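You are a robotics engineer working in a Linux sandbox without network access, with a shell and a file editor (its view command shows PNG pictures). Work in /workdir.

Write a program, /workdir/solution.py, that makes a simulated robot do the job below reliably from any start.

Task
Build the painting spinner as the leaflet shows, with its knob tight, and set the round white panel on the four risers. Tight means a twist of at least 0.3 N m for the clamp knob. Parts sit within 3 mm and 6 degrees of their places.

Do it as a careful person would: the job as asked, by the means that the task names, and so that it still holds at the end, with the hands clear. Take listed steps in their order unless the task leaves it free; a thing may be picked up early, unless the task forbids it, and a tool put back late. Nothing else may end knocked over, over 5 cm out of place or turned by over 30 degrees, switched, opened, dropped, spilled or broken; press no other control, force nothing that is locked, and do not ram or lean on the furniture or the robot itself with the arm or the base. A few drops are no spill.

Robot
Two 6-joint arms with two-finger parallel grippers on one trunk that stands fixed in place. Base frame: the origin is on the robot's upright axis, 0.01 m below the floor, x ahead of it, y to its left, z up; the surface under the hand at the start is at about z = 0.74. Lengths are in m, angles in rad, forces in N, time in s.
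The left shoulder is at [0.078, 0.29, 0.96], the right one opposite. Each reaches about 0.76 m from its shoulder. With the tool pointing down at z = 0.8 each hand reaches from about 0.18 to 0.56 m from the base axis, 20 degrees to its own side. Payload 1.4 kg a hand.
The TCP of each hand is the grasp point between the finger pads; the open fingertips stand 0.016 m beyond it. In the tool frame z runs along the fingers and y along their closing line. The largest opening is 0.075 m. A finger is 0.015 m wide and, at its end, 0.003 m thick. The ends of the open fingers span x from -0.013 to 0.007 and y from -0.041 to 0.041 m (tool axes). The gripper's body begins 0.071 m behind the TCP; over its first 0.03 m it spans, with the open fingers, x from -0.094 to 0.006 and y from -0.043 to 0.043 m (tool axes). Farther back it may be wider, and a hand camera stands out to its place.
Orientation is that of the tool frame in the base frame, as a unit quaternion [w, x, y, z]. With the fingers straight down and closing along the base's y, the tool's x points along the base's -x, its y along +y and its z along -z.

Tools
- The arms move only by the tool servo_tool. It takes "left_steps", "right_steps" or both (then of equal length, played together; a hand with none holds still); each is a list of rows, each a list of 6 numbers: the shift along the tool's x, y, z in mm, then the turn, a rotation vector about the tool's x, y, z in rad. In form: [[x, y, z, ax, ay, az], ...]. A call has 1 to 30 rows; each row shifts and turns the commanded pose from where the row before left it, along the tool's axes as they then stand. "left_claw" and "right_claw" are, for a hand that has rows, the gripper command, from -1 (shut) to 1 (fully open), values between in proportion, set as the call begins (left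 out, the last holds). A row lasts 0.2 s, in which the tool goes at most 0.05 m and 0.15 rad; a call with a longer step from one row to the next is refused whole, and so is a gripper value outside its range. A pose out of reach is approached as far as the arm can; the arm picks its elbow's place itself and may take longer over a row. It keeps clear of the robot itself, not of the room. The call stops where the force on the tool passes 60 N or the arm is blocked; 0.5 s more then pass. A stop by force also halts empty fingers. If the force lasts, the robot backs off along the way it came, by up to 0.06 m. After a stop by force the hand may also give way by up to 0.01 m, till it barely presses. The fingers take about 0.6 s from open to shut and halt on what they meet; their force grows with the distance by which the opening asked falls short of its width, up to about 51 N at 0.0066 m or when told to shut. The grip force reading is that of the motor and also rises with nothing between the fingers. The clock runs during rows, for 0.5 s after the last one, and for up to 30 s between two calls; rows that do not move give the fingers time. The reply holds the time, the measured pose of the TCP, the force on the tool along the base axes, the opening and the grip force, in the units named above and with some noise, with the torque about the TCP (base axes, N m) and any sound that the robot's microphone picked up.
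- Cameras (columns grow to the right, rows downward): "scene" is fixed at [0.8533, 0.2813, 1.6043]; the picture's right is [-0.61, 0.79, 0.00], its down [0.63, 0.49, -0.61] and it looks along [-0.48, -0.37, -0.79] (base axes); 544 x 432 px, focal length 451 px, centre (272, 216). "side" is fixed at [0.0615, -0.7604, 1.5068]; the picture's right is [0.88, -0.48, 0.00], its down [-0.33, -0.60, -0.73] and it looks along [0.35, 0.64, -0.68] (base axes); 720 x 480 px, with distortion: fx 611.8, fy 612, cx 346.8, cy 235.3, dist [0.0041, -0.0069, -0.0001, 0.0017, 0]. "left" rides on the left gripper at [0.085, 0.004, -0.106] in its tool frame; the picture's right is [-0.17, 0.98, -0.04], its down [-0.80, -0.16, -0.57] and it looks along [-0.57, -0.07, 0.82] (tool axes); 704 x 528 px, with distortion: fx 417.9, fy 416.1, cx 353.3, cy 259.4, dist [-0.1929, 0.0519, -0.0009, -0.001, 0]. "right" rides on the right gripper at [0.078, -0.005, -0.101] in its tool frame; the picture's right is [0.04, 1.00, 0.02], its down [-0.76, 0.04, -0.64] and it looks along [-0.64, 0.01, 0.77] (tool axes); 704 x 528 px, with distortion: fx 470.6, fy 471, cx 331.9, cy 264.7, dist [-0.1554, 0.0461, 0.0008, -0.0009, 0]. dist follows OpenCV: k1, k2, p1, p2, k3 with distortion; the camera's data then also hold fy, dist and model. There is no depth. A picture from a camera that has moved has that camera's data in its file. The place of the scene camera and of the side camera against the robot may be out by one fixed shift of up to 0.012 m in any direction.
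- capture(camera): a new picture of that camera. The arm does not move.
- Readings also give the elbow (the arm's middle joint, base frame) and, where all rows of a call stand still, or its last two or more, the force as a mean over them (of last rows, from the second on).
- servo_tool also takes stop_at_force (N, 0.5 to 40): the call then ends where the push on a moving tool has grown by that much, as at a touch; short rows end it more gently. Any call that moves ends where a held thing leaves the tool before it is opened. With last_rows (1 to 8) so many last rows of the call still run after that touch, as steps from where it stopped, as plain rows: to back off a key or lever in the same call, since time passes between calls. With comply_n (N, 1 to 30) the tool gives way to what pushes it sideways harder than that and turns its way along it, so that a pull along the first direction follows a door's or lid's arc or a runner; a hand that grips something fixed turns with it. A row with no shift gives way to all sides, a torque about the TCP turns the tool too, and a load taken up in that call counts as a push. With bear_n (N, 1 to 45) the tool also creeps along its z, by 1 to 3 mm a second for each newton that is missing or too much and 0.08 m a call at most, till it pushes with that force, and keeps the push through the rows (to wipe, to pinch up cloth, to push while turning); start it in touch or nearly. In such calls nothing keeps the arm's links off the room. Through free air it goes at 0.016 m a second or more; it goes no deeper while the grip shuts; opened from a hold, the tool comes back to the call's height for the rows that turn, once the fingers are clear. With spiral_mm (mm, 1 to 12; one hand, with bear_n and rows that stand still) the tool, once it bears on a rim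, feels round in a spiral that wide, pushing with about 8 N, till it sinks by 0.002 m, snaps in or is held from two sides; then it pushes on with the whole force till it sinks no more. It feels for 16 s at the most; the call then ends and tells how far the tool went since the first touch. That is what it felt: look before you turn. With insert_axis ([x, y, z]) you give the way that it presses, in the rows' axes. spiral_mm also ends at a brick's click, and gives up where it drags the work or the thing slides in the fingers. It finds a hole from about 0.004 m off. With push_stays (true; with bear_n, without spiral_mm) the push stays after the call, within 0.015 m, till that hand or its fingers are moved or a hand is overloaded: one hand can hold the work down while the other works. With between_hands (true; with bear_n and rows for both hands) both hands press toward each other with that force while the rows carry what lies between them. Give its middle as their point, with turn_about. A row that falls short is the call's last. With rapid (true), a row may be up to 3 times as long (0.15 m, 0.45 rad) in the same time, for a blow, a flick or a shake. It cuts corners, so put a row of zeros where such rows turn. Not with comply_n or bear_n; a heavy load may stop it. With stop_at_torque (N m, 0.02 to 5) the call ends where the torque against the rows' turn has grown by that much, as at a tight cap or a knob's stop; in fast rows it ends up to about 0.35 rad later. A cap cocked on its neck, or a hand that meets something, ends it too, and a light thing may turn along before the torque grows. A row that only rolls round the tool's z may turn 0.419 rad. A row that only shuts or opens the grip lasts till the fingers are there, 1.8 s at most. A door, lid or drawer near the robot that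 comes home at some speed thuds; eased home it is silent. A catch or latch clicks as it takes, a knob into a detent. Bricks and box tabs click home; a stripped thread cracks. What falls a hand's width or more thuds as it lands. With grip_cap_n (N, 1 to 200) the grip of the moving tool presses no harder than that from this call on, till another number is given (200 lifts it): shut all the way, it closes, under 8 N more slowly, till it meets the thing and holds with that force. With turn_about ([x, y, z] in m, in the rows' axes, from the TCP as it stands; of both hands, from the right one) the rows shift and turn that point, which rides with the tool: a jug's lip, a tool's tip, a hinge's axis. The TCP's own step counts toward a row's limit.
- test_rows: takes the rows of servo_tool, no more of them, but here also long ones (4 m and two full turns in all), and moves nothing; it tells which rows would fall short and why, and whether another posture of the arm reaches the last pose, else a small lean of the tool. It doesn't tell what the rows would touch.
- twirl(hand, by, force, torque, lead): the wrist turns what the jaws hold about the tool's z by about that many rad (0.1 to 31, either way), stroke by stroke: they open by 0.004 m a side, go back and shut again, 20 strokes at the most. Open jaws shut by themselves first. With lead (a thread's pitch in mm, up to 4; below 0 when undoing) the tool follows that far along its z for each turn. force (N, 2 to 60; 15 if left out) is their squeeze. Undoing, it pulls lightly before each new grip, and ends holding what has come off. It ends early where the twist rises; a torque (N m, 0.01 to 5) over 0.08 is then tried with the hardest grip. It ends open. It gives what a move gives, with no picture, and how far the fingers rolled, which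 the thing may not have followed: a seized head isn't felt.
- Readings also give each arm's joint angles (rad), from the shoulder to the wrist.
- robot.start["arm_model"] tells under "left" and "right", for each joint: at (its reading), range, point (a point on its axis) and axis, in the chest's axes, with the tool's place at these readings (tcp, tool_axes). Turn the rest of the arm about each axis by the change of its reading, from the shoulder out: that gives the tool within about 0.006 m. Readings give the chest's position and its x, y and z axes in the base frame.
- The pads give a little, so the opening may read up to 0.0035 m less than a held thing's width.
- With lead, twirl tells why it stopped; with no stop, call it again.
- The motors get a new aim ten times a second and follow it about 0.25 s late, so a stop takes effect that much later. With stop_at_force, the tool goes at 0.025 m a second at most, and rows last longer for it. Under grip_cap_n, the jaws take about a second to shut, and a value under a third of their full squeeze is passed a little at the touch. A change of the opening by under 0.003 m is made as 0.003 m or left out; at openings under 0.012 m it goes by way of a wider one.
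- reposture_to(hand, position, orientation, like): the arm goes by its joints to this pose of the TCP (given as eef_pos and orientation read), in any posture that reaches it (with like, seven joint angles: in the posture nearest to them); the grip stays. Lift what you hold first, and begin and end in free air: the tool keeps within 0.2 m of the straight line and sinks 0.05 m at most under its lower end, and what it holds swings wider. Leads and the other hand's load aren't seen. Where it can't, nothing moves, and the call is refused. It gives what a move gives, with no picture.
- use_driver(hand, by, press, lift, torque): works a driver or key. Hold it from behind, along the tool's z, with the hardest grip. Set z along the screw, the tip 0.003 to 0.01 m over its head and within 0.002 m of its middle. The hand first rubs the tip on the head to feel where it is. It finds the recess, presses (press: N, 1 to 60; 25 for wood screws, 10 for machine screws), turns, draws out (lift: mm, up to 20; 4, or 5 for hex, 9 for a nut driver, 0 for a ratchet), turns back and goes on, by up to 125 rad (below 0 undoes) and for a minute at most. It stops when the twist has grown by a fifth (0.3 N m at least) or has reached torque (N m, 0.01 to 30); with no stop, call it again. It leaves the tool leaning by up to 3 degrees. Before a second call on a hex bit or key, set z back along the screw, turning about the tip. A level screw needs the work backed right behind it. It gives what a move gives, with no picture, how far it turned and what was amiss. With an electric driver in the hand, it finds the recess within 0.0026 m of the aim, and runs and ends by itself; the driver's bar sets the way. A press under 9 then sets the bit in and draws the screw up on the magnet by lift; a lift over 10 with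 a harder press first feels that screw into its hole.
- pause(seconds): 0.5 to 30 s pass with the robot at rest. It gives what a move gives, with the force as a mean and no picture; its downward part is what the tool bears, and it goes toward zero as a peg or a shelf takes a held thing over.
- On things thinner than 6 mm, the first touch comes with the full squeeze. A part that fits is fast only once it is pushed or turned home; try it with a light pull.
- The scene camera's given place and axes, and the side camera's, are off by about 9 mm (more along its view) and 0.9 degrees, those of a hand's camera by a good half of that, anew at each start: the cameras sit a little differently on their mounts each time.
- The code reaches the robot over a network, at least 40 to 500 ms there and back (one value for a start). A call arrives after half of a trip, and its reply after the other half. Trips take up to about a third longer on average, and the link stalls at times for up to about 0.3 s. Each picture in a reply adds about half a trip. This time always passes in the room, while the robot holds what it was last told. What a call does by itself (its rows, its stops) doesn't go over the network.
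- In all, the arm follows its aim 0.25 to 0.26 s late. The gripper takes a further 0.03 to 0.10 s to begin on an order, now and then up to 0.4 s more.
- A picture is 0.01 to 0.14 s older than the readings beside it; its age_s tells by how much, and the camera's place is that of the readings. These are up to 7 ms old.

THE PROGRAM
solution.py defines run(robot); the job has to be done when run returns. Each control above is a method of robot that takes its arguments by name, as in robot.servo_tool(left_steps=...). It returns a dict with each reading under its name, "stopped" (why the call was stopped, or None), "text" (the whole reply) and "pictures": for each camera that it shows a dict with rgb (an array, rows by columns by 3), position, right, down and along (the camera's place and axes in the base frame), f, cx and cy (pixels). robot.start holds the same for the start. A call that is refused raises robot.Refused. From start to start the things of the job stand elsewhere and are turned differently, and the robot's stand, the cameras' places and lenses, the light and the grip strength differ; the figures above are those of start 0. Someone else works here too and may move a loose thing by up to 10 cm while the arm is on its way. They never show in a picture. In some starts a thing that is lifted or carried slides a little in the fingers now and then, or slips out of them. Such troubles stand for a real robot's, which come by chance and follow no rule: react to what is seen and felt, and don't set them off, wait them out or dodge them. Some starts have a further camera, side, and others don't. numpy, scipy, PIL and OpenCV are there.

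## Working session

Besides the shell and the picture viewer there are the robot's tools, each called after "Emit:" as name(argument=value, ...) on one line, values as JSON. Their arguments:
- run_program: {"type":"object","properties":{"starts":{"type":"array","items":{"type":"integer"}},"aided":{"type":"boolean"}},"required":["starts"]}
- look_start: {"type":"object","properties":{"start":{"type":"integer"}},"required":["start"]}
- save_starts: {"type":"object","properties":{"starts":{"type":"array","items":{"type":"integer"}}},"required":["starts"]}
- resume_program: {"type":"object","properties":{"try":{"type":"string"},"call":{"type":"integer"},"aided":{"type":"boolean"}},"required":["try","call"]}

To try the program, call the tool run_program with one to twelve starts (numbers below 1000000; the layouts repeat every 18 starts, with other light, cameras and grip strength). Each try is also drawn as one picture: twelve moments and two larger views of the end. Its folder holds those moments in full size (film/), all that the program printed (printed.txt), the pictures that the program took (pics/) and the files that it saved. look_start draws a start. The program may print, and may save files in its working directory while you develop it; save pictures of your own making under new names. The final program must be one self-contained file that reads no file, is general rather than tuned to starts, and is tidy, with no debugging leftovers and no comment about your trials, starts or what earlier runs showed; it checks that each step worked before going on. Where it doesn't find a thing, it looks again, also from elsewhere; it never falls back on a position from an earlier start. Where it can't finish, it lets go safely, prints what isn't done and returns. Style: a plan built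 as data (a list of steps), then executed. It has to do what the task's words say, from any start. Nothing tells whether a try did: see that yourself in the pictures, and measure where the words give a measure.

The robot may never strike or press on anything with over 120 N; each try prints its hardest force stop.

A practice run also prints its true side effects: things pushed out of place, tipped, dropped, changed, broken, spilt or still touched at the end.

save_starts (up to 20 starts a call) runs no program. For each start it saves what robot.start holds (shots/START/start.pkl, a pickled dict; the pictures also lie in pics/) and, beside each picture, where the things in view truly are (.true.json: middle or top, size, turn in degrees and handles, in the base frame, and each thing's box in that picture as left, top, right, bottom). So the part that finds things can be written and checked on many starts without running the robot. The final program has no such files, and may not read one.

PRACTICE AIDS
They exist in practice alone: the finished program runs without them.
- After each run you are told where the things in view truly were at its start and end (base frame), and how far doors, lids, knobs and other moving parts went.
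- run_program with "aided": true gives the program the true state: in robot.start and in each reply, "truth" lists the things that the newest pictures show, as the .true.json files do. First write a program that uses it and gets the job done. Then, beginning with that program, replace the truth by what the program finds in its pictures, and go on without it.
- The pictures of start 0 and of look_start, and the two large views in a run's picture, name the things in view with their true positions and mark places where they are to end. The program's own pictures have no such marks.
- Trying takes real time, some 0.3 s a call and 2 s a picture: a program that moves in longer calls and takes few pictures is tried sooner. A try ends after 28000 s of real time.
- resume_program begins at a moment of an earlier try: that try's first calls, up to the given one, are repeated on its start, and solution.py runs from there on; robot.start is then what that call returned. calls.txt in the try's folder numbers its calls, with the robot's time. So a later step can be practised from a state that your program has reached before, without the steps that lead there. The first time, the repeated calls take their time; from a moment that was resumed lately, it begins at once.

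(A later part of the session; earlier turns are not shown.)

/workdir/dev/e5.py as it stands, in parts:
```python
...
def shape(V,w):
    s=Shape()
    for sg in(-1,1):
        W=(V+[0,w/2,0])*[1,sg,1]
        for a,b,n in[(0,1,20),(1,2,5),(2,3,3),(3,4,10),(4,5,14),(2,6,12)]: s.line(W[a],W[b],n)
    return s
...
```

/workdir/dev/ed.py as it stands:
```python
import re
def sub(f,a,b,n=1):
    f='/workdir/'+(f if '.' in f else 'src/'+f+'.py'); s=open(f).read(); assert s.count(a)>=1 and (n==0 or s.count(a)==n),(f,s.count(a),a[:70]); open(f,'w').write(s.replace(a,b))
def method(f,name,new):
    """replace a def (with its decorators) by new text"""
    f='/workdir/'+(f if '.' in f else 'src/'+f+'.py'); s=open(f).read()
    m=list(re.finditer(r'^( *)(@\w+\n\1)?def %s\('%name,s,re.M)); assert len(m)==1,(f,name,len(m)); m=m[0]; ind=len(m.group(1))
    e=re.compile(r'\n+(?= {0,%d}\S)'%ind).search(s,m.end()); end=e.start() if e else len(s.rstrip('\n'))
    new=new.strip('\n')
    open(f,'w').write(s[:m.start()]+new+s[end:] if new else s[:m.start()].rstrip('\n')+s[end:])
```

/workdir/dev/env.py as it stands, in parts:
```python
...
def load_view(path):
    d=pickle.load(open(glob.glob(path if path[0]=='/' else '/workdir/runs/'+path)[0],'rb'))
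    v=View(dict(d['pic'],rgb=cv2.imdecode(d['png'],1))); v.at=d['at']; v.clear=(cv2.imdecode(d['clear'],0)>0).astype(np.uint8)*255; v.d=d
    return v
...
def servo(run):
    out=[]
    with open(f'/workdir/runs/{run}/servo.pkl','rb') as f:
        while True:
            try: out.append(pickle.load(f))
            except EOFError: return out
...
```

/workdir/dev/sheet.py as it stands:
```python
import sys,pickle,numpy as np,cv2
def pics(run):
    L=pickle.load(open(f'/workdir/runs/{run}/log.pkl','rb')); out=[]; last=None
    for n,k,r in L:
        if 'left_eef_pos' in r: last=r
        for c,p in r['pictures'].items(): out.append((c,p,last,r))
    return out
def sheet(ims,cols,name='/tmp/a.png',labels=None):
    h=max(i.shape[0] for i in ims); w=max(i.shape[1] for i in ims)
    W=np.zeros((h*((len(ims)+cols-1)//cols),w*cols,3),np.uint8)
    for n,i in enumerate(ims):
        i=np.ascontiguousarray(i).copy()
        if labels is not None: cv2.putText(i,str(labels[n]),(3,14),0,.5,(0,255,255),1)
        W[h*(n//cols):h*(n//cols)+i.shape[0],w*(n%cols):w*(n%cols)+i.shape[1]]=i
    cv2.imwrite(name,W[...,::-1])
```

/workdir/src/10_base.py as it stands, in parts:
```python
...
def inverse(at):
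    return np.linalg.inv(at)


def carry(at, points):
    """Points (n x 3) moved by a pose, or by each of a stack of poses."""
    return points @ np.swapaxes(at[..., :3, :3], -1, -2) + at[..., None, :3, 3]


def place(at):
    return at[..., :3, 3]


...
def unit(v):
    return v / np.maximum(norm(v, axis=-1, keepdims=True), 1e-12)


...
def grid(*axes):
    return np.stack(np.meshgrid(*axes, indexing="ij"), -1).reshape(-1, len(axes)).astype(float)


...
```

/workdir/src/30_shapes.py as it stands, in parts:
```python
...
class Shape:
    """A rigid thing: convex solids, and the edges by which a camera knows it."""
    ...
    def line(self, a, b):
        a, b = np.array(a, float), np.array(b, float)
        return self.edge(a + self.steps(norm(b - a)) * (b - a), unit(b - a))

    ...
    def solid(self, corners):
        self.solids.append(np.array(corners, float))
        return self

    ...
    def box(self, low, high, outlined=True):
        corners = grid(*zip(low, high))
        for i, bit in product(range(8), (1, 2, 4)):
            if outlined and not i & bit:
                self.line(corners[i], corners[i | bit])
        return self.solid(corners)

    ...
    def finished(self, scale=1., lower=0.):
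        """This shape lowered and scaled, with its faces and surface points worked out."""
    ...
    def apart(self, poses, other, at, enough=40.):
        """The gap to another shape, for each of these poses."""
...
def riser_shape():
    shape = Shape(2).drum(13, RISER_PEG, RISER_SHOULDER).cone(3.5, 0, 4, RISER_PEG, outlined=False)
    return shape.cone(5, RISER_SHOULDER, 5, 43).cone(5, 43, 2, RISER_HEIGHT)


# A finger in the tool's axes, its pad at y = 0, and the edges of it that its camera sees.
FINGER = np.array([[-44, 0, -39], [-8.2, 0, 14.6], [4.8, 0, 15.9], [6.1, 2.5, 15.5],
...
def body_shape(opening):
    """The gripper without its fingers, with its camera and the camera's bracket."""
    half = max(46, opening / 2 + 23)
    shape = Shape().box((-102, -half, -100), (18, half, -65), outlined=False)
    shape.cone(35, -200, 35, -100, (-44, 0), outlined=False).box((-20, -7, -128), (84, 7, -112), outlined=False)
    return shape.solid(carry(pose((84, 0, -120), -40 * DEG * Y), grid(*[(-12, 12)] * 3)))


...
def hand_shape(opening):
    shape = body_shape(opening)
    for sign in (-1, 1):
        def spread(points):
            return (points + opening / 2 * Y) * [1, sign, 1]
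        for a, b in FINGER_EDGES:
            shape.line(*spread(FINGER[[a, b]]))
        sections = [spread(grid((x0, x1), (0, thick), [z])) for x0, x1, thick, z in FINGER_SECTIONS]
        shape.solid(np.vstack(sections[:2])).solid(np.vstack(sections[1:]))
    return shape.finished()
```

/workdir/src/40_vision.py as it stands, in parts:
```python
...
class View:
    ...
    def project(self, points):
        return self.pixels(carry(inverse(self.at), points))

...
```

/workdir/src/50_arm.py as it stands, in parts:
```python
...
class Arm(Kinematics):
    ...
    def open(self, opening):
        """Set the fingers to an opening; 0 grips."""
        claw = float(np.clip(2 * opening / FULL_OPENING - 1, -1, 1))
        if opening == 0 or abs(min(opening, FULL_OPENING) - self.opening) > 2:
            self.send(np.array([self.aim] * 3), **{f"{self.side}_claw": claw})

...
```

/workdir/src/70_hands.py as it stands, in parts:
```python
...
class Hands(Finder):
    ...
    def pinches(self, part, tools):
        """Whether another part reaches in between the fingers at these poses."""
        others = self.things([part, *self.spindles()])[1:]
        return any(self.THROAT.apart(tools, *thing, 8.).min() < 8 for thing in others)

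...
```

```bash
cd /workdir/dev && cat > /tmp/t.py <<'EOF'
exec(open('/workdir/dev/env.py').read())
import glob
cands=[]
for run in ['044_start210','043_start206','043_start205','043_start204']:
    S={c:r for c,k,r in servo(run)}
    fs=sorted(glob.glob(f'/workdir/runs/{run}/views/*.pkl')); cs=[int(f[-8:-4]) for f in fs]
    for c in cs:
        if c+1 in cs:
            a=pickle.load(open(f'/workdir/runs/{run}/views/{c:04d}.pkl','rb')); b=pickle.load(open(f'/workdir/runs/{run}/views/{c+1:04d}.pkl','rb'))
            if a['side']==b['side']: continue
            for h,w,cw in ((a,b,c+1),(b,a,c)):
                t=h['at']@inverse(h['lens']); eye=carry(inverse(t),place(w['at'])[None])[0]
                v=load_view(f'{run}/views/{cw:04d}.pkl'); p=carry(t,np.array([[-85,0,-60.]])); u=v.project(p)[0]
                r=S[max(k for k in S if k<c)]
                if 60<u[0]<640 and 40<u[1]<490: cands.append((run,cw,t,eye,r[h['side']+'_width']*1e3,u))
print(len(cands))
ims=[]
cands.sort(key=lambda c:abs(unit(c[3]-[-85,0,-60])[2])+.5*abs(unit(c[3]-[-85,0,-60])[0]))
for run,cw,t,eye,w,u in cands[:6]:
    print(run,cw,eye,w,u)
    v=load_view(f'{run}/views/{cw:04d}.pkl'); z=2.5
    im=cv2.resize((255*(v.image/255).clip(0,1)**.5).astype(np.uint8),None,fx=z,fy=z,interpolation=cv2.INTER_CUBIC)
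    for so in hand_shape(w).solids:
        cv2.polylines(im,[cv2.convexHull((v.project(carry(t,so))*z).astype(np.int32))],True,(0,255,0),1)
    ims.append(cv2.getRectSubPix(im,(520,520),tuple(v.project(carry(t,np.array([[-55,0,-50.]])))[0]*z))[::-1,::-1])
while len(ims)<6: ims.append(0*ims[0])
cv2.imwrite('/tmp/a.png',np.vstack([np.hstack(ims[:3]),np.hstack(ims[3:])])[...,::-1])
EOF
OMP_NUM_THREADS=1 python /tmp/t.py
```

```text
95
044_start210 814 [-91.96 344.13 -61.67] 44.8 [413.45 370.23]
044_start210 800 [-88.27 340.8  -66.09] 22.9 [408.61 371.14]
044_start210 669 [-71.32 341.02 -75.06] 23.0 [409.69 377.67]
044_start210 681 [-65.96 340.96 -79.73] 43.9 [416.7  371.48]
043_start205 186 [ -55.95 -347.72  -85.82] 49.6 [343.21 356.19]
043_start204 278 [-124.97 -327.19  -87.75] 68.5 [369.64 372.43]
```

View /tmp/a.png

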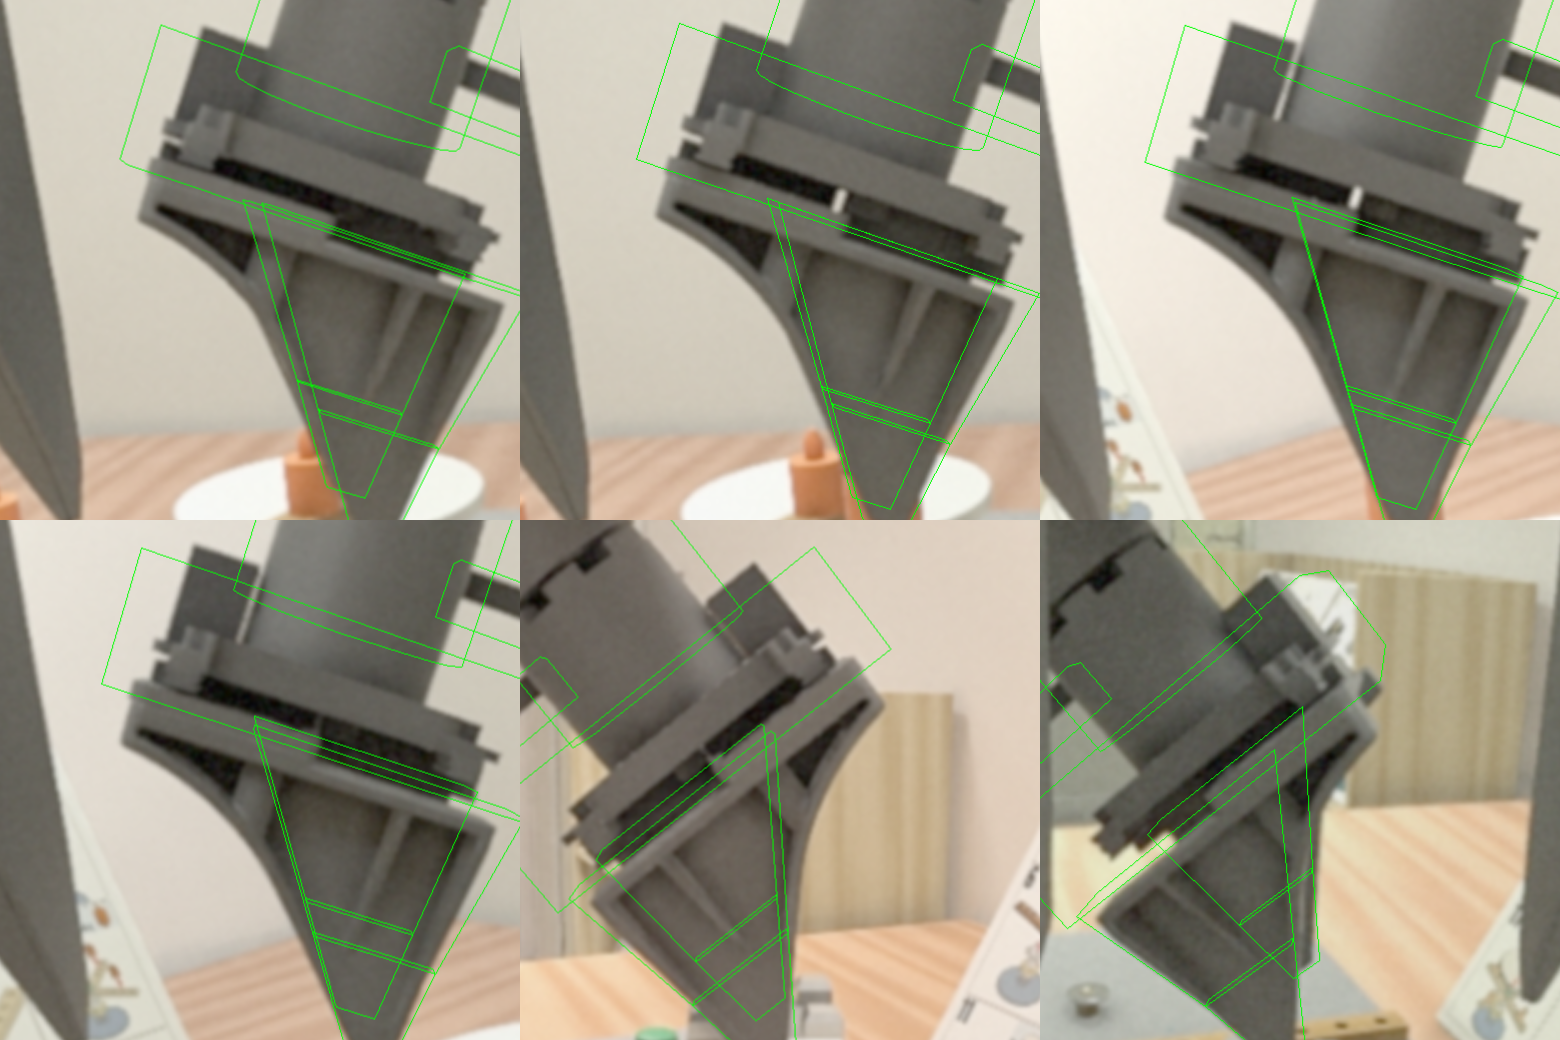

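```bash
cd /workdir/dev && sed -i '/^for run,cw,t,eye,w,u in cands\[:6\]/,$d' /tmp/t.py && cat >> /tmp/t.py <<'EOF'
back=sorted(cands,key=lambda c:unit(c[3]-[-85,0,-60])[0])[:2]
for n,(run,cw,t,eye,w,u) in enumerate([cands[0],cands[2],cands[4],cands[5]]+back):
    print(run,cw,eye,w,u)
    v=load_view(f'{run}/views/{cw:04d}.pkl'); g=(255*(v.image/255).clip(0,1)**.5).astype(np.uint8)
    if n<4:
        xs,zs=np.meshgrid(np.arange(560)/4-110,np.arange(560)/4-110)
        P=np.dstack([xs,np.sign(eye[1])*(w/2+np.interp(zs,[-60,-15,16],[20,5,2])),zs]).reshape(-1,3)
        m=v.project(carry(t,P)).reshape(560,560,2).astype(np.float32); im=cv2.remap(g,m[...,0],m[...,1],cv2.INTER_CUBIC)
        for k in range(-100,30,20):
            p=(k+110)*4; cv2.line(im,(p,0),(p,560),(0,255,0),1); cv2.line(im,(0,p),(560,p),(0,255,0),1); cv2.putText(im,str(k),(p,12),0,.4,(255,0,0)); cv2.putText(im,str(k),(0,p),0,.4,(255,0,0))
    else:
        z=2.5; im=cv2.resize(g,None,fx=z,fy=z,interpolation=cv2.INTER_CUBIC)
        for so in hand_shape(w).solids: cv2.polylines(im,[cv2.convexHull((v.project(carry(t,so))*z).astype(np.int32))],True,(0,255,0),1)
        im=cv2.getRectSubPix(im,(560,560),tuple(v.project(carry(t,np.array([[-55,0,-50.]])))[0]*z))[::-1,::-1]
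    ims.append(im)
cv2.imwrite('/tmp/a.png',np.vstack([np.hstack(ims[:3]),np.hstack(ims[3:])])[...,::-1])
EOF
OMP_NUM_THREADS=1 python /tmp/t.py; grep -n "\.body\|body_shape\|FINGER_SECTIONS" ../src/*.py; sed -n '/^class Shape/,/^def board_shape/p' ../src/30_shapes.py | head -130
```

```text
95
044_start210 814 [-91.96 344.13 -61.67] 44.8 [413.45 370.23]
044_start210 669 [-71.32 341.02 -75.06] 23.0 [409.69 377.67]
043_start205 186 [ -55.95 -347.72  -85.82] 49.6 [343.21 356.19]
043_start204 278 [-124.97 -327.19  -87.75] 68.5 [369.64 372.43]
043_start204 694 [-316.65  -57.58 -146.22] 43.8 [299.2  281.54]
043_start204 680 [-316.22  -54.91 -148.4 ] 23.0 [299.88 277.95]
../src/30_shapes.py:208:FINGER_SECTIONS = ((-7.5, 6, 2.6, 15.8), (-28.2, 8.8, 5.8, -15.2), (-62, 13, 22.2, -66))
../src/30_shapes.py:213:def body_shape(opening):
../src/30_shapes.py:224:    for x0, x1, _, z in FINGER_SECTIONS[1:]:
../src/30_shapes.py:226:    return shape.solid(np.vstack([grid((x0, x1), (-20, 20), [z]) for x0, x1, _, z in FINGER_SECTIONS[1:]])).finished()
../src/30_shapes.py:230:    shape = body_shape(opening)
../src/30_shapes.py:236:        sections = [spread(grid((x0, x1), (0, thick), [z])) for x0, x1, thick, z in FINGER_SECTIONS]
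../src/50_arm.py:32:        self.body, self.hands = body_shape(50).finished(), {}
../src/70_hands.py:62:        room = min(self.room_for(arm.body, tools, [part]).min(),
../src/70_hands.py:63:                   arm.body.distance(carry(inverse(grip), part.shape.skin)).min())
../src/70_hands.py:142:                    & (carry(poses @ grips, arm.body.corners)[..., 2].min(-1) > spot[2] + 2)
class Shape:
    """A rigid thing: convex solids, and the edges by which a camera knows it."""

    def __init__(self, spacing=2.5):
        self.spacing = spacing
        self.points, self.runs = np.zeros((0, 3)), np.zeros((0, 3))
        self.rounds = np.zeros((0, 5))  # point on an upright axis, radius, slope of the wall
        self.solids = []

    def edge(self, points, runs):
        self.points = np.vstack([self.points, points])
        self.runs = np.vstack([self.runs, np.broadcast_to(runs, points.shape)])
        return self

    def steps(self, length):
        count = max(1, round(length / self.spacing))
        return (np.arange(count)[:, None] + .5) / count

    def line(self, a, b):
        a, b = np.array(a, float), np.array(b, float)
        return self.edge(a + self.steps(norm(b - a)) * (b - a), unit(b - a))

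    def circle(self, radius, z, x=0):
        out = level(2 * np.pi * self.steps(max(2 * np.pi * radius, 14 * self.spacing))[:, 0])
        return self.edge(out * radius + [x, 0, z], np.cross(Z, out))

    def solid(self, corners):
        self.solids.append(np.array(corners, float))
        return self

    def cone(self, r0, z0, r1, z1, middle=(0, 0), outlined=True):
        if outlined:
            low, high = np.array([*middle, z0, r0]), np.array([*middle, z1, r1])
            rows = low + self.steps(z1 - z0) * (high - low)
            self.rounds = np.vstack([self.rounds, np.c_[rows, np.full(len(rows), (r1 - r0) / (z1 - z0))]])
        out = level(np.arange(20) * np.pi / 10)
        return self.solid(np.vstack([out * r0 + [*middle, z0], out * r1 + [*middle, z1]]))

    def drum(self, radius, z0, z1):
        return self.cone(radius, z0, radius, z1).circle(radius, z0).circle(radius, z1)

    def box(self, low, high, outlined=True):
        corners = grid(*zip(low, high))
        for i, bit in product(range(8), (1, 2, 4)):
            if outlined and not i & bit:
                self.line(corners[i], corners[i | bit])
        return self.solid(corners)

    def join(self, other, at):
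        """Add another shape, turned about the upright axis or flipped."""
        self.edge(carry(at, other.points), other.runs @ at[:3, :3].T)
        self.rounds = np.vstack([self.rounds, np.c_[carry(at, other.rounds[:, :3]), other.rounds[:, 3:]]])
        self.solids += [carry(at, corners) for corners in other.solids]
        return self

    def finished(self, scale=1., lower=0.):
        """This shape lowered and scaled, with its faces and surface points worked out."""
        self.points = (self.points - lower * Z) * scale
        self.rounds = (self.rounds - [0, 0, lower, 0, 0]) * [scale, scale, scale, scale, 1]
        self.solids = [(corners - lower * Z) * scale for corners in self.solids]
        self.corners = np.vstack(self.solids)
        self.middles = np.array([corners.mean(0) for corners in self.solids])
        self.skin = np.vstack([self.corners, self.points[::3]])
        self.size = norm(self.corners, axis=1).max()
        self.faces = [bounding_planes(corners) for corners in self.solids]
        return self

    def hides(self, points, eye, margin=-.2):
        """Which points the solids, grown by the margin, hide from the eye."""
        hidden = np.zeros(len(points), bool)
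        for faces in self.faces:
            here = points @ faces[:, :3].T + faces[:, 3] - margin
            there = faces[:, :3] @ eye + faces[:, 3] - margin
            cut = here / (here - there + 1e-9)
            hidden |= (np.where(here > there, cut, 0).max(1).clip(0)
                       < np.where(here < there, cut, 1).min(1).clip(None, 1))
        return hidden

    def distance(self, points):
        """A lower bound on each point's distance from the solids, negative inside."""
        return np.min([(points @ f[:, :3].T + f[:, 3]).max(-1) for f in self.faces], axis=0)

    def apart(self, poses, other, at, enough=40.):
        """The gap to another shape, for each of these poses."""
        between = inverse(at) @ poses
        gaps = np.full(len(poses), enough)
        near = ((self.distance(place(inverse(between))) < other.size + enough)
                & (other.distance(place(between)) < self.size + enough))
        if near.any():
            gaps[near] = np.minimum(other.distance(carry(between[near], self.skin)).min(1),
                                    self.distance(carry(inverse(between[near]), other.skin)).min(1))
        return np.minimum(gaps, enough)

    def cuts_into(self, own_at, other, at):
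        """Whether this shape reaches deep into another, or either holds the middle of one of the other's solids."""
        between = inverse(at) @ own_at
        return min(other.distance(carry(between, self.skin)).min() + 4,
                   other.distance(carry(between, self.middles)).min(),
                   self.distance(carry(inverse(between), other.middles)).min()) < 0

    def outline(self, eye):
        """Points on the edges that the eye sees, and the edges' directions there."""
        middle, radius, slope = self.rounds[:, :3], self.rounds[:, 3], self.rounds[:, 4]
        sight = eye - middle
        half = np.arccos(np.clip((radius + slope * sight[:, 2]) / norm(sight[:, :2], axis=1), -1, 1))
        points, runs = [self.points], [self.runs]
        for sign in (-1, 1):
            out = level(heading(sight) + sign * half)
            points.append(middle + radius[:, None] * out)
            runs.append(unit(Z + slope[:, None] * out))
        points, runs = np.vstack(points), np.vstack(runs)
        seen = ~self.hides(points, eye) & (np.abs(dot(runs, unit(eye - points))) < .97)
        return points[seen], runs[seen]


# The kit at full size; the board's frame is on its top, in the middle of the foot.
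BOARD_LOW, BOARD_HIGH = np.array([-180, -430, -16]), np.array([160, 430, 0])
FOOT_RADIUS, BOSS_TOP, SPINDLE_TOP = 75, 23, 88
HUB_PLATE, HUB_HEIGHT = 38, 62
ARM_HOLES, ARM_HEIGHT = (78, 106, 134), 14
RISER_PEG, RISER_SHOULDER, RISER_HEIGHT = 11, 37, 51
RACK_HOLES = np.array([[-37 + 55 * i, -144.6, 4] for i in (-1.5, -.5, .5, 1.5)])
WASHER_PEG = np.array([-39.5, 280, 14])
PANEL_STAND = 55


def board_shape():
```

View /tmp/a.png

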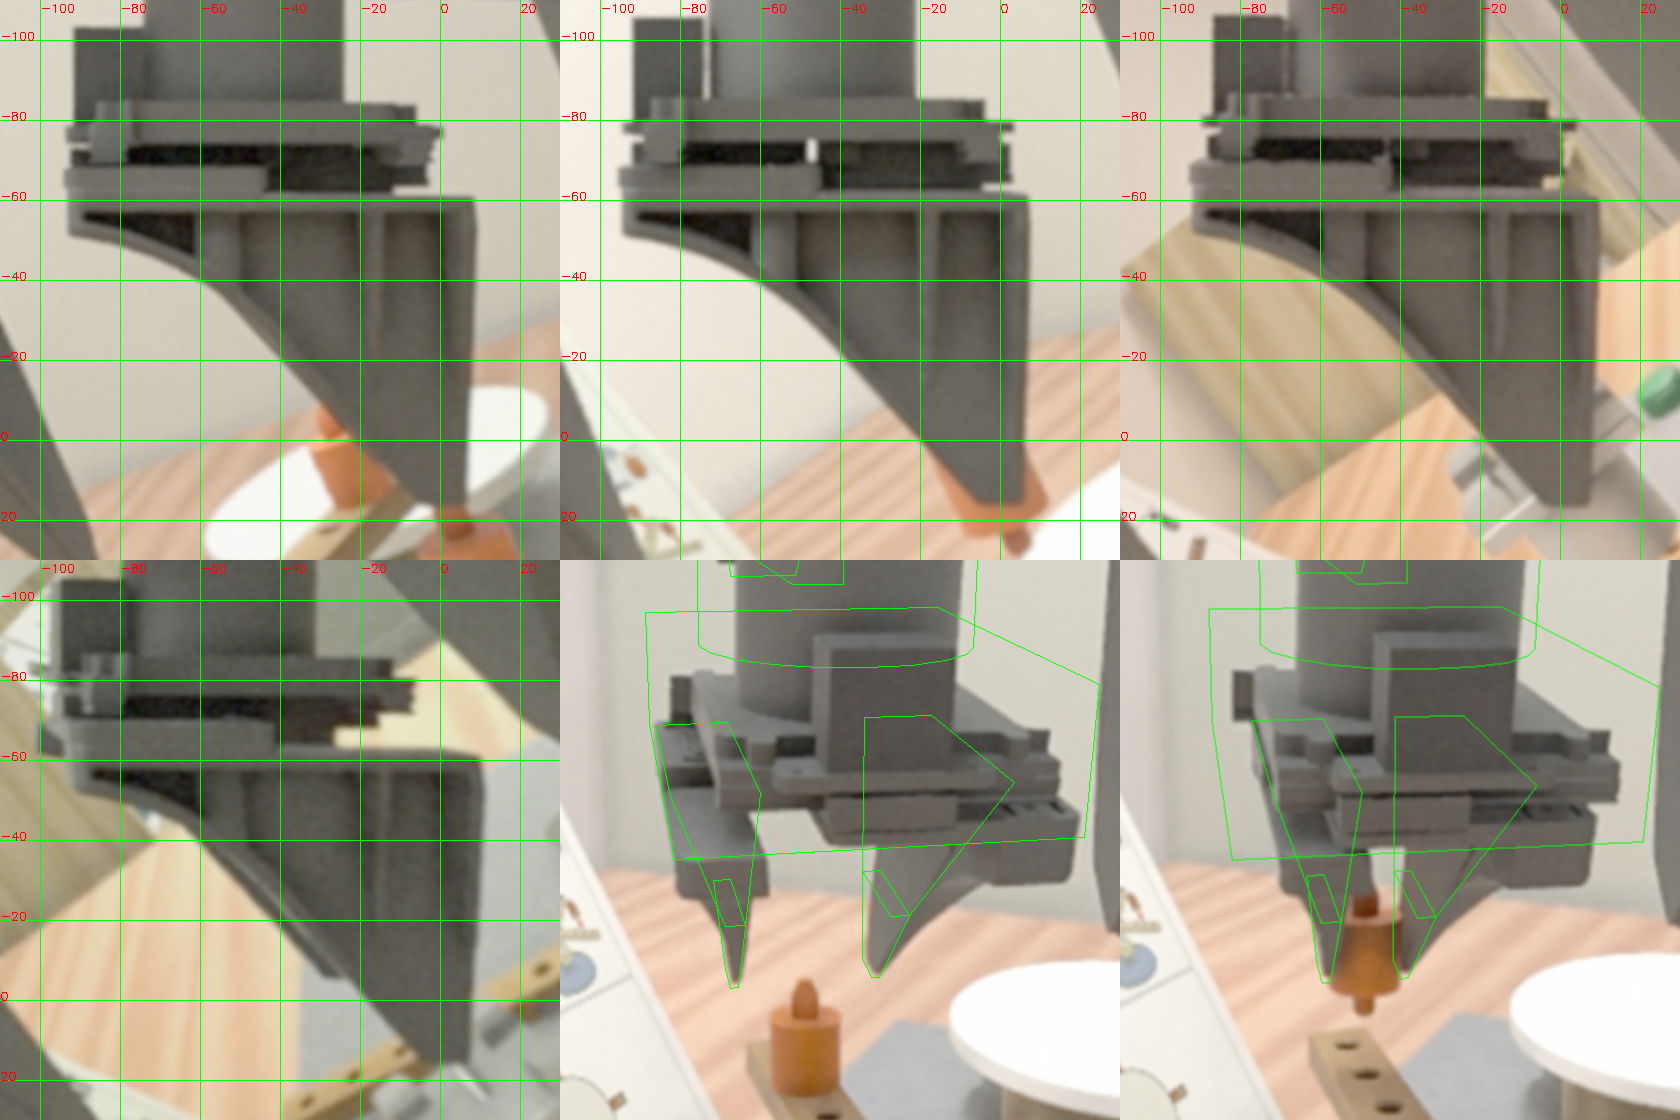

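```bash
cd /workdir && cp -r src hist/044 && cat dev/fake.py && cat dev/t_carry.py && cat dev/truths.py | head -30 && sed -n 203,210p src/30_shapes.py
```

```text
"""planning-only run with perfect perception"""
exec(open('/workdir/dev/env.py').read())
import traceback as _tb
exec(compile(open('/workdir/src/90_run.py').read(),'90_run','exec'))
LOG=[]; V=os.environ.get('V')
def trace(*a):
    if V: print(*a)
    if a[0]=='take': LOG.append('%s:%s%.1f/%.0f/%.0f'%(a[1].split()[-1][:4],a[2][0],a[3],a[5],a[6]))
    if a[0]=='spin': LOG.append('spin%.0f'%a[1])
    if a[0]=='brace': LOG.append('br%d'%a[1])
    if a[0]=='take panel': LOG.append('pan%.1f'%a[1])
    if a[0]=='TROUBLE': LOG.append('\n  !! %s %s\n'%(a[2],a[3][-3:]))
def trace_fit(*a): pass
def true_of(*a): return ''
def checkpoint(*a): pass
class R:
    class Refused(Exception): pass
def send(s,aims,**o):
    if s.slack(s.joints(aims)).min()<-.0: raise Trouble('OUT OF REACH %s %s %s'%(s.side,(s.joints(aims)/DEG).round().tolist(),[(f.name,f.lineno) for f in _tb.extract_stack()][-7:-3]))
    s.aim=s.read=aims[-1]; s.force=np.zeros(3); s.moment=np.array([0,0,s.b.knob_turned/20*(s.b.knob_twist<.55 and not o)])
    for k,v in o.items(): s.opening=max((v+1)*37.5,5)
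Arm.send=send; Arm.holds=lambda s,w=None:True
Builder.look=lambda s,a,at_load=False:None
Builder.sight_spinner=lambda *a:None; Builder.sight_load=lambda *a:True; Builder.sits=lambda *a:True; Builder.look_from_sides=(lambda *a:[]) if os.environ.get("Q") else Builder.look_from_sides
def confirm(s,p,v,g,r=0): p.at,p.lost=g,False; return True
def search(s,p): p.at,p.lost=p.settled(p.at,s.board[2,3]),False
Builder.confirm=confirm; Builder.search=search
_sa=Hands.set_aside
def sa(s,plan): _sa(s,plan); LOG.append('ASIDE(%.0f>%.0f)'%(tilt(plan.goal)/DEG,tilt(plan.part.at)/DEG))
Hands.set_aside=sa
_dr=Hands.drag
def dr(s,plan): LOG.append('DRAG%s'%(place(plan.goal)-place(plan.part.at))[:2].round()); _dr(s,plan); plan.part.at=plan.goal
Hands.drag=dr
def scan(v,sh,poses,*a): return poses
def fit(v,sh,at,*a): return Fit(at,.7,500,3,None)
def best_fit(v,sh,g,*a): return fit(v,sh,g[0])
NAMES=dict(foot=FOOT,riser=RISER,washer=WASHER,panel=PANEL,knob=KNOB,shield=SHIELD,bearing=BEARING,arm=ARM,hub=HUB,collar=COLLAR)
def state(s):
    if os.path.exists(f'/workdir/runs/S/{s}.pkl'): b=load_state(f'S/{s}.pkl')
    else:
        b=load_state('S/%d.pkl'%SURVEYS[s%10]); T=truth(s); r=np.array([t['centre'] for t in T['riser']])*1e3; sc=norm(r[-1]-r[0])/165
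        Rz=pose(turn=Z*heading(r[-1]-r[0])); b.put_board(pose(r.mean(0)-sc*(Rz[:3,:3]@RACK_HOLES.mean(0)+25.5*Z))@Rz,sc); b.parts=[]
        for n,k in NAMES.items():
            for t in T.get(n,[0]):
                p=Part(k,sc); p.lost=False; b.parts.append(p)
                if k is FOOT: p.at=raised(b.board,p.height/2); continue
                c=np.array(t['centre'])*1e3; ti=t['tilt']; p.at=pose(c,Z*t['yaw']*DEG)@rolls(X,ti)
                if 3<ti<70:
                    l=carry(inverse(b.board),c[None])[0]/sc; d=np.array([-X,-Y,X,Y])[np.abs(np.r_[l[:2]-BOARD_LOW[:2],l[:2]-BOARD_HIGH[:2]]).argmin()]
                    p.at=pose(c,np.cross(Z,Rz[:3,:3]@d)*ti*DEG)
                elif k is HUB and ti>70: p.at=pose(c,Z*(t['yaw']+180)*DEG)@rolls(X,ti)
                elif ti==90 and s%18==14: p.at[:3,:3]=load_state('S/14.pkl').all_of(k)[0].at[:3,:3]
    b.robot=R
    for a in b.arms: a.b=b; a.aim=a.read=a.forward(b.parked(a)); a.opening=75
    return b
def go(b,steps):
    for st in steps:
        if not carry_out(b,*st): LOG.append('FAILED '+st[0]); return False
    return True
ATTEMPTS=2
_tr=Bench.travel
def parts_room(b,a,q):
    tools=nudged(a.truly(a.forward(q)),a.trim); sh=[('hand',a.hand(),tools)]+([('load',a.load.shape,tools@inverse(a.grip))] if a.load else []); o={}
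    for n,s,w in [('board',b.board_shape,b.board),('room',b.room_shape,b.board),('trunk',b.TRUNK,np.eye(4))]+[(p.kind.name,p.shape,p.at) for p in b.parts if p is not a.load]:
        for m,h,P in sh: o[m,n]=np.minimum(o.get((m,n),99),h.apart(P,s,w))
        if n!='trunk': o['wrist',n]=np.minimum(o.get(('wrist',n),99),s.distance(carry(inverse(w),a.bones(q)[:,-3:])).min(1)-42)
    o['other','']=b.room_between(a,q,[x[1:] for x in sh])
    return {k:v.round().astype(int).tolist() for k,v in o.items() if v.min()<12}
def tr(b,a,goal):
    try: return _tr(b,a,goal)
    except Trouble:
        if os.environ.get('W'): print('from',place(a.at).round(),(a.joints(a.aim)/DEG).round(),'to',place(goal).round(),(a.joints(a.reading(goal))/DEG).round(),[len(b.retreats(a,x)) for x in (a.aim,a.reading(goal))],parts_room(b,a,np.linspace(a.joints(a.aim),a.joints(a.reading(goal)),12)))
        raise
Bench.travel=tr
if __name__=='__main__':
  for s in map(int,sys.argv[1:]):
    t0=time.time(); LOG.clear(); b=state(s); go(b,PLAN[1:]); print(s,' '.join(LOG),'%.0fs'%(time.time()-t0),flush=True)
"""t_carry.py S... : planning-only run, with how near the table's front edge and how high loads are carried"""
__name__='x'
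exec(open('/workdir/dev/fake.py').read())
_send=Arm.send; P=[]
def send2(s,aims,**o):
    _send(s,aims,**o)
    for a in s.b.arms:
        if a.load:
            T=a.truly(aims) if a is s else a.at[None].repeat(len(aims),0)
            for p in place(inverse(s.b.board)@T@inverse(a.grip)): P.append((a.load.kind.name.split()[-1],*p))
Arm.send=send2
for s in map(int,sys.argv[1:]):
    t0=time.time(); LOG.clear(); P.clear(); b=state(s); go(b,PLAN[1:]); print(s,' '.join(LOG),'%.0fs'%(time.time()-t0))
    o=[]
    for n in dict.fromkeys(p[0] for p in P):
        q=np.array([p[1:] for p in P if p[0]==n])
        if q[:,0].min()<-140 or q[:,2].max()>230: o.append('%s x%.0f z%.0f n%d/%d'%(n,q[:,0].min(),q[:,2].max(),((q[:,0]<-140)&(q[:,2]>60)).sum(),len(q)))
    print('    ',' | '.join(o),flush=True)
import json,glob,os,sys,numpy as np
def truth(s):
    th={}
    for f in glob.glob(f'/workdir/shots/{s}/pics/*.true.json'):
        for t in json.load(open(f))['things']: th[(t['name'],tuple(t['centre']))]=t
    T={}
    for k in sorted(th): T.setdefault(k[0].split()[-1],[]).append(th[k])
    return T
STARTS=sorted(int(x) for x in os.listdir('/workdir/shots'))
if __name__=='__main__':
  for s in sorted(STARTS,key=lambda s:(s%18,s)):
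    T=truth(s); r=np.array([t['centre'] for t in T['riser']]); d=r[-1]-r[0]; sc=np.linalg.norm(d)/.156; d/=np.linalg.norm(d); n=np.array([-d[1],d[0],0])
    o='%2d s%.3f '%(s,sc)
    if 'foot' in T:
        f=np.array(T['foot'][0]['centre']); L=lambda p:'(%d,%d)'%((p-f)@d/sc*1e3,(p-f)@n/sc*1e3)
        o+='foot %.2f %.2f dR %.2f ris%s pan%s wash%s'%(f[0],f[1],np.hypot(f[0]-.06,f[1]+.3),L(r.mean(0)),L(np.array(T['panel'][0]['centre'])),L(np.array(T['washer'][0]['centre'])))
    else: o+='ris %.2f %.2f'%tuple(r.mean(0)[:2])
    for k in('collar','bearing','shield','hub','knob','arm'):
        if k not in T: o+=' NO'+k
        for t in T.get(k,[]):
            c=t['centre']; dl=min(np.hypot(c[0]-.06,c[1]-.3),np.hypot(c[0]-.06,c[1]+.3))
            if t['tilt']>2 and not(k=='arm' and t['tilt']>177): o+=' %s:%d'%(k,t['tilt'])
            if dl>.58: o+=' %s@%.2f'%(k,dl)
    o+=' A'+str([t['tilt'] for t in T['arm']])
    print(o)

# A finger in the tool's axes, its pad at y = 0, and the edges of it that its camera sees.
FINGER = np.array([[-44, 0, -39], [-8.2, 0, 14.6], [4.8, 0, 15.9], [6.1, 2.5, 15.5],
                   [8.8, 5.75, -15.2], [11.35, 15.4, -44.9], [12.3, 0, -59.5]])
FINGER_EDGES = ((0, 1), (1, 2), (2, 3), (3, 4), (4, 5), (2, 6))
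FINGER_SECTIONS = ((-7.5, 6, 2.6, 15.8), (-28.2, 8.8, 5.8, -15.2), (-62, 13, 22.2, -66))
PAD = np.array([-1, 0, 11])  # the middle of the pads' ends
FULL_OPENING = 75
```

```bash
cd /workdir/dev && export OMP_NUM_THREADS=1 && (python fake.py 0 1 2 3 4 5 6 25 8 > /tmp/f0a.txt 2>&1 & python fake.py 9 10 11 12 13 14 15 16 17 > /tmp/f0b.txt 2>&1; wait); cat /tmp/f0a.txt /tmp/f0b.txt | sed 's#/[0-9]*/[0-9]*##g'; ls ../shots ../runs/S | tr '\n' ' '
```

```text
0 coll:r1.4 bear:l2.6 shie:l2.5 hub:l3.4 arm:r0.5 arm:r0.6 wash:r2.4 knob:l7.7 ASIDE(8>0) br23 knob:r0.0 br23 rise:r0.8 rise:r0.9 rise:r2.1 rise:r1.4 spin-15 pan0.9 33s
1 coll:l0.8 bear:r0.4 shie:l4.4 hub:l1.0 arm:r0.6 arm:r0.8 wash:r2.5 knob:l3.0 ASIDE(0>0) br7 knob:r0.0 br7 rise:r0.0 rise:r1.6 spin-20 rise:r1.4 rise:r1.7 pan3.0 44s
2 coll:l5.6 ASIDE(0>0) coll:r0.6 bear:r1.3 shie:l3.2 ASIDE(0>0) shie:r0.5 hub:l2.7 ASIDE(0>0) hub:r1.7 arm:r0.9 arm:r1.8 wash:r3.3 br12 knob:r0.0 br12 rise:r0.9 rise:r1.0 spin-20 rise:r1.6 spin80 rise:r1.0 pan0.8 43s
3 coll:l5.0 bear:r0.0 shie:l2.1 hub:l0.6 arm:l1.4 arm:l0.8 wash:l2.1 br16 knob:l0.0 br16 rise:r0.0 spin-20 rise:r0.0 rise:r1.5 rise:r1.8 pan3.3 40s
4 coll:l2.6 bear:l2.4 shie:l2.6 hub:l2.9 arm:r1.5 arm:r1.9 wash:l4.5 knob:l17.4 ASIDE(0>0) br11 knob:r0.0 br11 rise:r1.2 spin-20 rise:r1.0 spin-20 rise:r1.0 spin-90 rise:r1.1 pan0.7 56s
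5 coll:l2.3 bear:r2.3 shie:l2.4 hub:l2.5 arm:r1.6 arm:l1.9 wash:l4.0 knob:l8.1 ASIDE(0>0) br10 knob:r0.0 br10 rise:r1.5 spin-20 rise:r0.5 spin-20 rise:r1.5 spin-80 rise:r1.8 pan1.0 45s
6 coll:l2.3 bear:l13.7 ASIDE(16>0) bear:r0.0 shie:l2.5 hub:l2.7 arm:r0.6 arm:r1.2 wash:r2.6 br20 knob:r0.0 br20 rise:r0.0 rise:r0.3 spin-20 rise:r0.4 rise:r1.6 pan1.7 61s
25 coll:l3.9 ASIDE(0>0) coll:r0.1 bear:r1.8 shie:r1.9 hub:l2.6 arm:r0.6 arm:r0.9 wash:r2.4 knob:l2.4 ASIDE(0>0) br19 knob:r0.0 br19 rise:r0.1 rise:r0.8 spin-20 rise:r1.4 rise:r1.8 pan0.7 38s
8 coll:r2.1 bear:l3.3 shie:l3.4 hub:l12.7 ASIDE(80>76) hub:r2.4 arm:r2.0 arm:r1.9 wash:r3.1 knob:l3.4 ASIDE(0>0) br17 knob:r0.0 br16 rise:r0.1 rise:r0.9 spin-20 rise:r2.1 rise:r2.1 pan1.2 36s
9 hub:l18.6 ASIDE(0>0) coll:l16.1 ASIDE(24>0) coll:r0.2 bear:r0.8 shie:l2.7 ASIDE(0>0) shie:r0.0 hub:r1.5 arm:r0.6 arm:r0.9 wash:r2.6 br19 knob:r0.0 br19 rise:r0.1 rise:r0.4 spin-20 rise:r0.9 rise:r1.8 pan0.6 58s
10 coll:l1.2 bear:l1.2 shie:l1.1 hub:l1.7 arm:r1.1 arm:l1.6 wash:l2.8 knob:l3.8 ASIDE(0>0) br18 knob:r0.0 br18 rise:r0.3 spin-20 rise:r0.7 spin-20 rise:r1.0 rise:r2.3 pan0.9 36s
11 coll:r0.1 bear:l1.9 shie:l1.7 hub:r0.5 arm:r0.8 arm:r1.4 wash:l3.5 knob:l2.8 ASIDE(0>0) br19 knob:r0.0 br19 rise:r1.3 spin-20 rise:r0.3 rise:r1.6 rise:r2.1 pan0.9 30s
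12 coll:l6.8 DRAG[-90.   9.] bear:l3.5 ASIDE(0>0) bear:r1.5 shie:l4.3 ASIDE(0>0) shie:r1.6 hub:l4.1 ASIDE(0>0) hub:r2.4 arm:l3.4 arm:r10.0 wash:r10.5 knob:l8.6 ASIDE(0>0) br10 knob:r0.0 br10 spin-80 rise:r6.5 spin-30 rise:r3.6 spin-20 rise:r1.5 spin-80 rise:r2.1 pan1.1 158s
13 coll:l2.1 bear:r1.5 shie:l2.2 hub:l2.4 arm:r3.1 arm:l1.9 wash:l3.5 br10 knob:r0.0 br10 rise:r0.9 spin-20 rise:r0.1 rise:r2.3 rise:r2.7 pan0.9 49s
14 coll:l6.6 bear:l1.5 shie:l1.6 hub:l1.9 arm:r0.8 arm:l1.5 wash:l3.1 knob:l13.1 ASIDE(8>0) br12 knob:r0.0 br12 rise:r0.2 rise:r0.8 spin-20 rise:r1.9 rise:r2.3 pan1.0 52s
15 coll:r1.6 bear:l1.5 shie:l1.5 hub:l1.9 arm:r0.9 arm:r1.3 wash:l3.1 br13 knob:r0.0 br13 rise:r0.1 rise:r1.3 spin-20 rise:r1.1 rise:r1.8 pan0.9 25s
16 coll:r2.7 bear:r0.1 shie:r0.2 hub:r1.1 arm:l4.0 arm:r0.1 arm:r0.6 wash:r2.3 knob:r3.0 ASIDE(0>0) br20 knob:r0.0 br20 rise:r0.1 rise:r0.3 rise:r2.4 rise:r1.6 spin-30 pan1.1 34s
17 coll:l3.1 bear:r1.2 shie:l3.1 hub:r3.7 arm:r0.5 arm:r0.5 wash:r2.3 br14 knob:r0.0 br14 rise:r0.0 rise:r0.1 spin-20 rise:r0.3 rise:r0.7 pan1.0 27s
../runs/S: 1.pkl 12.pkl 13.pkl 14.pkl 16.pkl 25.pkl 3.pkl 6.pkl 8.pkl 9.pkl  ../shots: 0 1 10 11 12 13 14 15 16 17 18 19 2 20 21 22 23 24 25 26 27 28 29 3 30 31 32 33 34 35 4 44 5 52 6 8 9 
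```

```bash
cd /workdir && cat > /tmp/e.py <<'EOF'
exec(open('/workdir/dev/ed.py').read())
sub('30_shapes','''FINGER_SECTIONS = ((-7.5, 6, 2.6, 15.8), (-28.2, 8.8, 5.8, -15.2), (-62, 13, 22.2, -66))
''','''# Its sections from the end to the heel: least and greatest x, thickness, and z.
FINGER_SECTIONS = ((-7.5, 6, 2.6, 15.8), (-34, 8.8, 5.8, -15.2), (-58, 10.8, 13.5, -39), (-93, 11.8, 20, -51),
                   (-93, 13, 22.2, -66))
''')
sub('30_shapes','box((-102, -half, -100)','box((-97, -half, -100)')
sub('30_shapes','''    shape = Shape(2)
    for x0, x1, _, z in FINGER_SECTIONS[1:]:
        shape.line((x0, -20, z), (x0, 20, z))
    return shape.solid(np.vstack([grid((x0, x1), (-20, 20), [z]) for x0, x1, _, z in FINGER_SECTIONS[1:]])).finished()
''','''    shape, sections = Shape(2), FINGER_SECTIONS[1::3]
    for x0, x1, _, z in sections:
        shape.line((x0, -20, z), (x0, 20, z))
    return shape.solid(np.vstack([grid((x0, x1), (-20, 20), [z]) for x0, x1, _, z in sections])).finished()
''')
sub('30_shapes','''        shape.solid(np.vstack(sections[:2])).solid(np.vstack(sections[1:]))
''','''        shape.solid(np.vstack(sections[:2])).solid(np.vstack(sections[1:3])).solid(np.vstack(sections[2:]))
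''')
sub('30_shapes','FINGER = np.array([[-44, 0, -39],','FINGER = np.array([[-52, 0, -35],')
sub('70_hands','self.THROAT.apart(tools, *thing, 8.).min() < 8','self.THROAT.apart(tools, *thing, 5.).min() < 5')
EOF
python /tmp/e.py; grep -n "FINGER\b\|FINGER_EDGES" src/*.py; cd dev;  export OMP_NUM_THREADS=1 && (timeout 570 python fake.py 0 1 2 3 4 5 6 25 8 17 > /tmp/f1a.txt 2>&1 & timeout 570 python fake.py 12 9 10 11 13 14 15 16 > /tmp/f1b.txt 2>&1; wait); cat /tmp/f1a.txt /tmp/f1b.txt | sed 's#/[0-9]*/[0-9]*##g'
```

```text
src/30_shapes.py:205:FINGER = np.array([[-52, 0, -35], [-8.2, 0, 14.6], [4.8, 0, 15.9], [6.1, 2.5, 15.5],
src/30_shapes.py:207:FINGER_EDGES = ((0, 1), (1, 2), (2, 3), (3, 4), (4, 5), (2, 6))
src/30_shapes.py:236:        for a, b in FINGER_EDGES:
src/30_shapes.py:237:            shape.line(*spread(FINGER[[a, b]]))
src/45_parts.py:85:        tools = raised(tools, tips * self.scale + 4.5 * shallow - carry(tools, FINGER[1:3])[..., 2].min(1))
src/60_bench.py:153:        sight = unit(FINGER[2] + 8 * X - place(arm.lens))
src/70_hands.py:138:            drop = (spot[2] + .5 - carry(poses @ grips, FINGER[1:3])[..., 2].min(-1)).clip(0, 10)
src/70_hands.py:165:        tools = pose(place(part.at)) @ raised(tools, part.height / 2 - carry(tools, FINGER[1:3])[..., 2].min(1))
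0 coll:r1.4 bear:l2.6 shie:l2.5 hub:l3.4 arm:r0.5 arm:r0.6 wash:r2.4 knob:r8.0 ASIDE(16>0) br20 knob:r0.0 br20 rise:r0.8 rise:r1.6 spin-20 rise:r0.4 rise:r1.5 pan0.9 37s
1 coll:l0.8 bear:r0.4 shie:l4.2 hub:l1.0 arm:r0.6 arm:r0.8 wash:r2.5 knob:l3.0 ASIDE(0>0) br8 knob:r0.0 br8 rise:r0.0 rise:r1.6 spin-20 rise:r1.4 rise:r1.7 pan3.0 49s
2 coll:l5.6 ASIDE(0>0) coll:r0.6 bear:r1.3 shie:l3.2 ASIDE(0>0) shie:r0.5 hub:l2.7 ASIDE(0>0) hub:r1.7 arm:r0.9 arm:r1.8 wash:r3.3 br11 knob:r0.0 br11 rise:r0.9 rise:r1.0 spin-20 rise:r1.6 spin80 rise:r1.0 pan0.8 50s
Could not yet put the spacer collar on the spindle: there is no way to bring the spacer collar to its place
Could not yet put the spacer collar on the spindle: there is no way to bring the spacer collar to its place
3 
  !! there is no way to bring the spacer collar to its place ['fit_part', 'fetch']
 
  !! there is no way to bring the spacer collar to its place ['fit_part', 'fetch']
 FAILED put the spacer collar on the spindle 85s
4 coll:l2.6 bear:l2.4 shie:l2.6 hub:l2.9 arm:r1.5 arm:r1.9 wash:l4.5 knob:l17.4 ASIDE(0>0) br11 knob:r0.0 br10 rise:r1.1 spin-20 rise:r1.3 spin-20 rise:r1.0 spin-90 rise:r0.9 pan0.7 69s
5 coll:l2.3 bear:r2.3 shie:l2.4 hub:l2.5 arm:r1.6 arm:l1.9 wash:l4.0 knob:l8.1 ASIDE(0>0) br9 knob:r0.0 br10 rise:r1.5 spin-20 rise:r1.2 spin-20 rise:r1.5 spin-80 rise:r1.9 pan1.0 53s
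6 coll:l2.3 bear:l13.7 ASIDE(16>0) bear:r0.0 shie:l2.5 hub:l2.7 arm:r0.6 arm:r1.1 wash:r2.6 br23 knob:r0.0 br23 rise:r0.0 rise:r0.3 spin-20 rise:r0.4 rise:r1.6 pan1.7 68s
25 coll:l4.9 ASIDE(0>0) coll:r0.1 bear:r1.8 shie:r1.9 hub:l2.6 arm:r0.6 arm:r0.8 wash:r2.4 knob:l2.4 ASIDE(0>0) br19 knob:r0.0 br19 rise:r0.1 rise:r0.8 spin-20 rise:r1.4 rise:r1.4 pan0.7 42s
8 coll:r2.4 bear:l3.3 shie:l3.4 hub:l12.7 ASIDE(80>76) hub:r2.4 arm:r2.0 arm:r1.9 wash:r3.1 knob:l3.3 ASIDE(0>0) br17 knob:r0.0 br17 rise:r0.1 rise:r0.9 spin-20 rise:r2.4 rise:r2.0 pan1.2 40s
17 coll:l3.1 bear:r1.2 shie:l3.1 hub:r3.7 arm:r0.5 arm:r0.5 wash:r2.3 br12 knob:r0.0 br12 rise:r0.0 rise:r0.1 spin-20 rise:r0.4 rise:r0.7 pan1.0 31s
12 coll:l6.8 DRAG[-90.   9.] bear:l3.5 ASIDE(0>0) bear:r1.5 shie:l4.2 ASIDE(0>0) shie:r1.6 hub:l4.1 ASIDE(0>0) hub:r2.4 arm:l3.4 arm:r10.0 wash:r10.5 knob:l8.6 ASIDE(0>0) br9 knob:r0.0 br9 spin-80 rise:r6.5 spin-30 rise:r2.8 spin-20 rise:r1.5 spin-80 rise:r2.1 pan1.1 178s
9 hub:l18.6 ASIDE(0>0) coll:l16.1 ASIDE(24>0) coll:r0.2 bear:r0.8 shie:l2.7 ASIDE(0>0) shie:r0.0 hub:r1.5 arm:r0.6 arm:r0.9 wash:r2.6 br13 knob:r0.0 br13 rise:r0.9 rise:r0.4 spin-20 rise:r0.9 rise:r1.8 pan0.6 65s
10 coll:l1.2 bear:l1.2 shie:l1.1 hub:l1.7 arm:r1.1 arm:l1.5 wash:l2.8 knob:l3.8 ASIDE(0>0) br17 knob:r0.0 br17 rise:r0.3 spin-20 rise:r0.7 spin-20 rise:r1.0 rise:r2.3 pan0.9 41s
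11 coll:r0.1 bear:l1.9 shie:l1.7 hub:r0.5 arm:r0.8 arm:r1.4 wash:l3.5 knob:l2.8 ASIDE(0>0) br11 knob:r0.0 br12 rise:r1.4 spin-20 rise:r0.4 spin-20 rise:r0.5 rise:r2.3 pan0.9 37s
13 coll:l2.1 bear:r1.5 shie:l2.2 hub:l2.4 arm:r3.1 arm:l1.9 wash:l3.5 br10 knob:r0.0 br11 rise:r0.9 spin-20 rise:r0.5 spin-20 rise:r0.9 spin-90 rise:r1.0 pan0.9 57s
14 coll:l6.1 bear:l1.5 shie:l1.6 hub:l1.9 arm:r0.8 arm:l1.5 wash:l3.1 knob:l13.1 ASIDE(8>0) br11 knob:r0.0 br11 rise:r0.2 rise:r0.8 spin-20 rise:r2.0 rise:r2.3 pan1.0 56s
15 coll:r1.6 bear:l1.5 shie:l1.5 hub:l1.9 arm:r0.9 arm:r1.3 wash:l3.1 br11 knob:r0.0 br12 rise:r0.3 rise:r2.4 spin-20 rise:r1.8 rise:r1.8 pan0.9 26s
16 coll:r2.7 bear:r0.1 shie:r0.2 hub:r1.1 arm:l4.0 arm:r0.2 arm:r0.6 wash:r2.3 knob:r3.0 ASIDE(0>0) br20 knob:r0.0 br20 rise:r0.1 rise:r0.3 rise:r2.4 rise:r1.6 spin-30 pan1.1 35s
```

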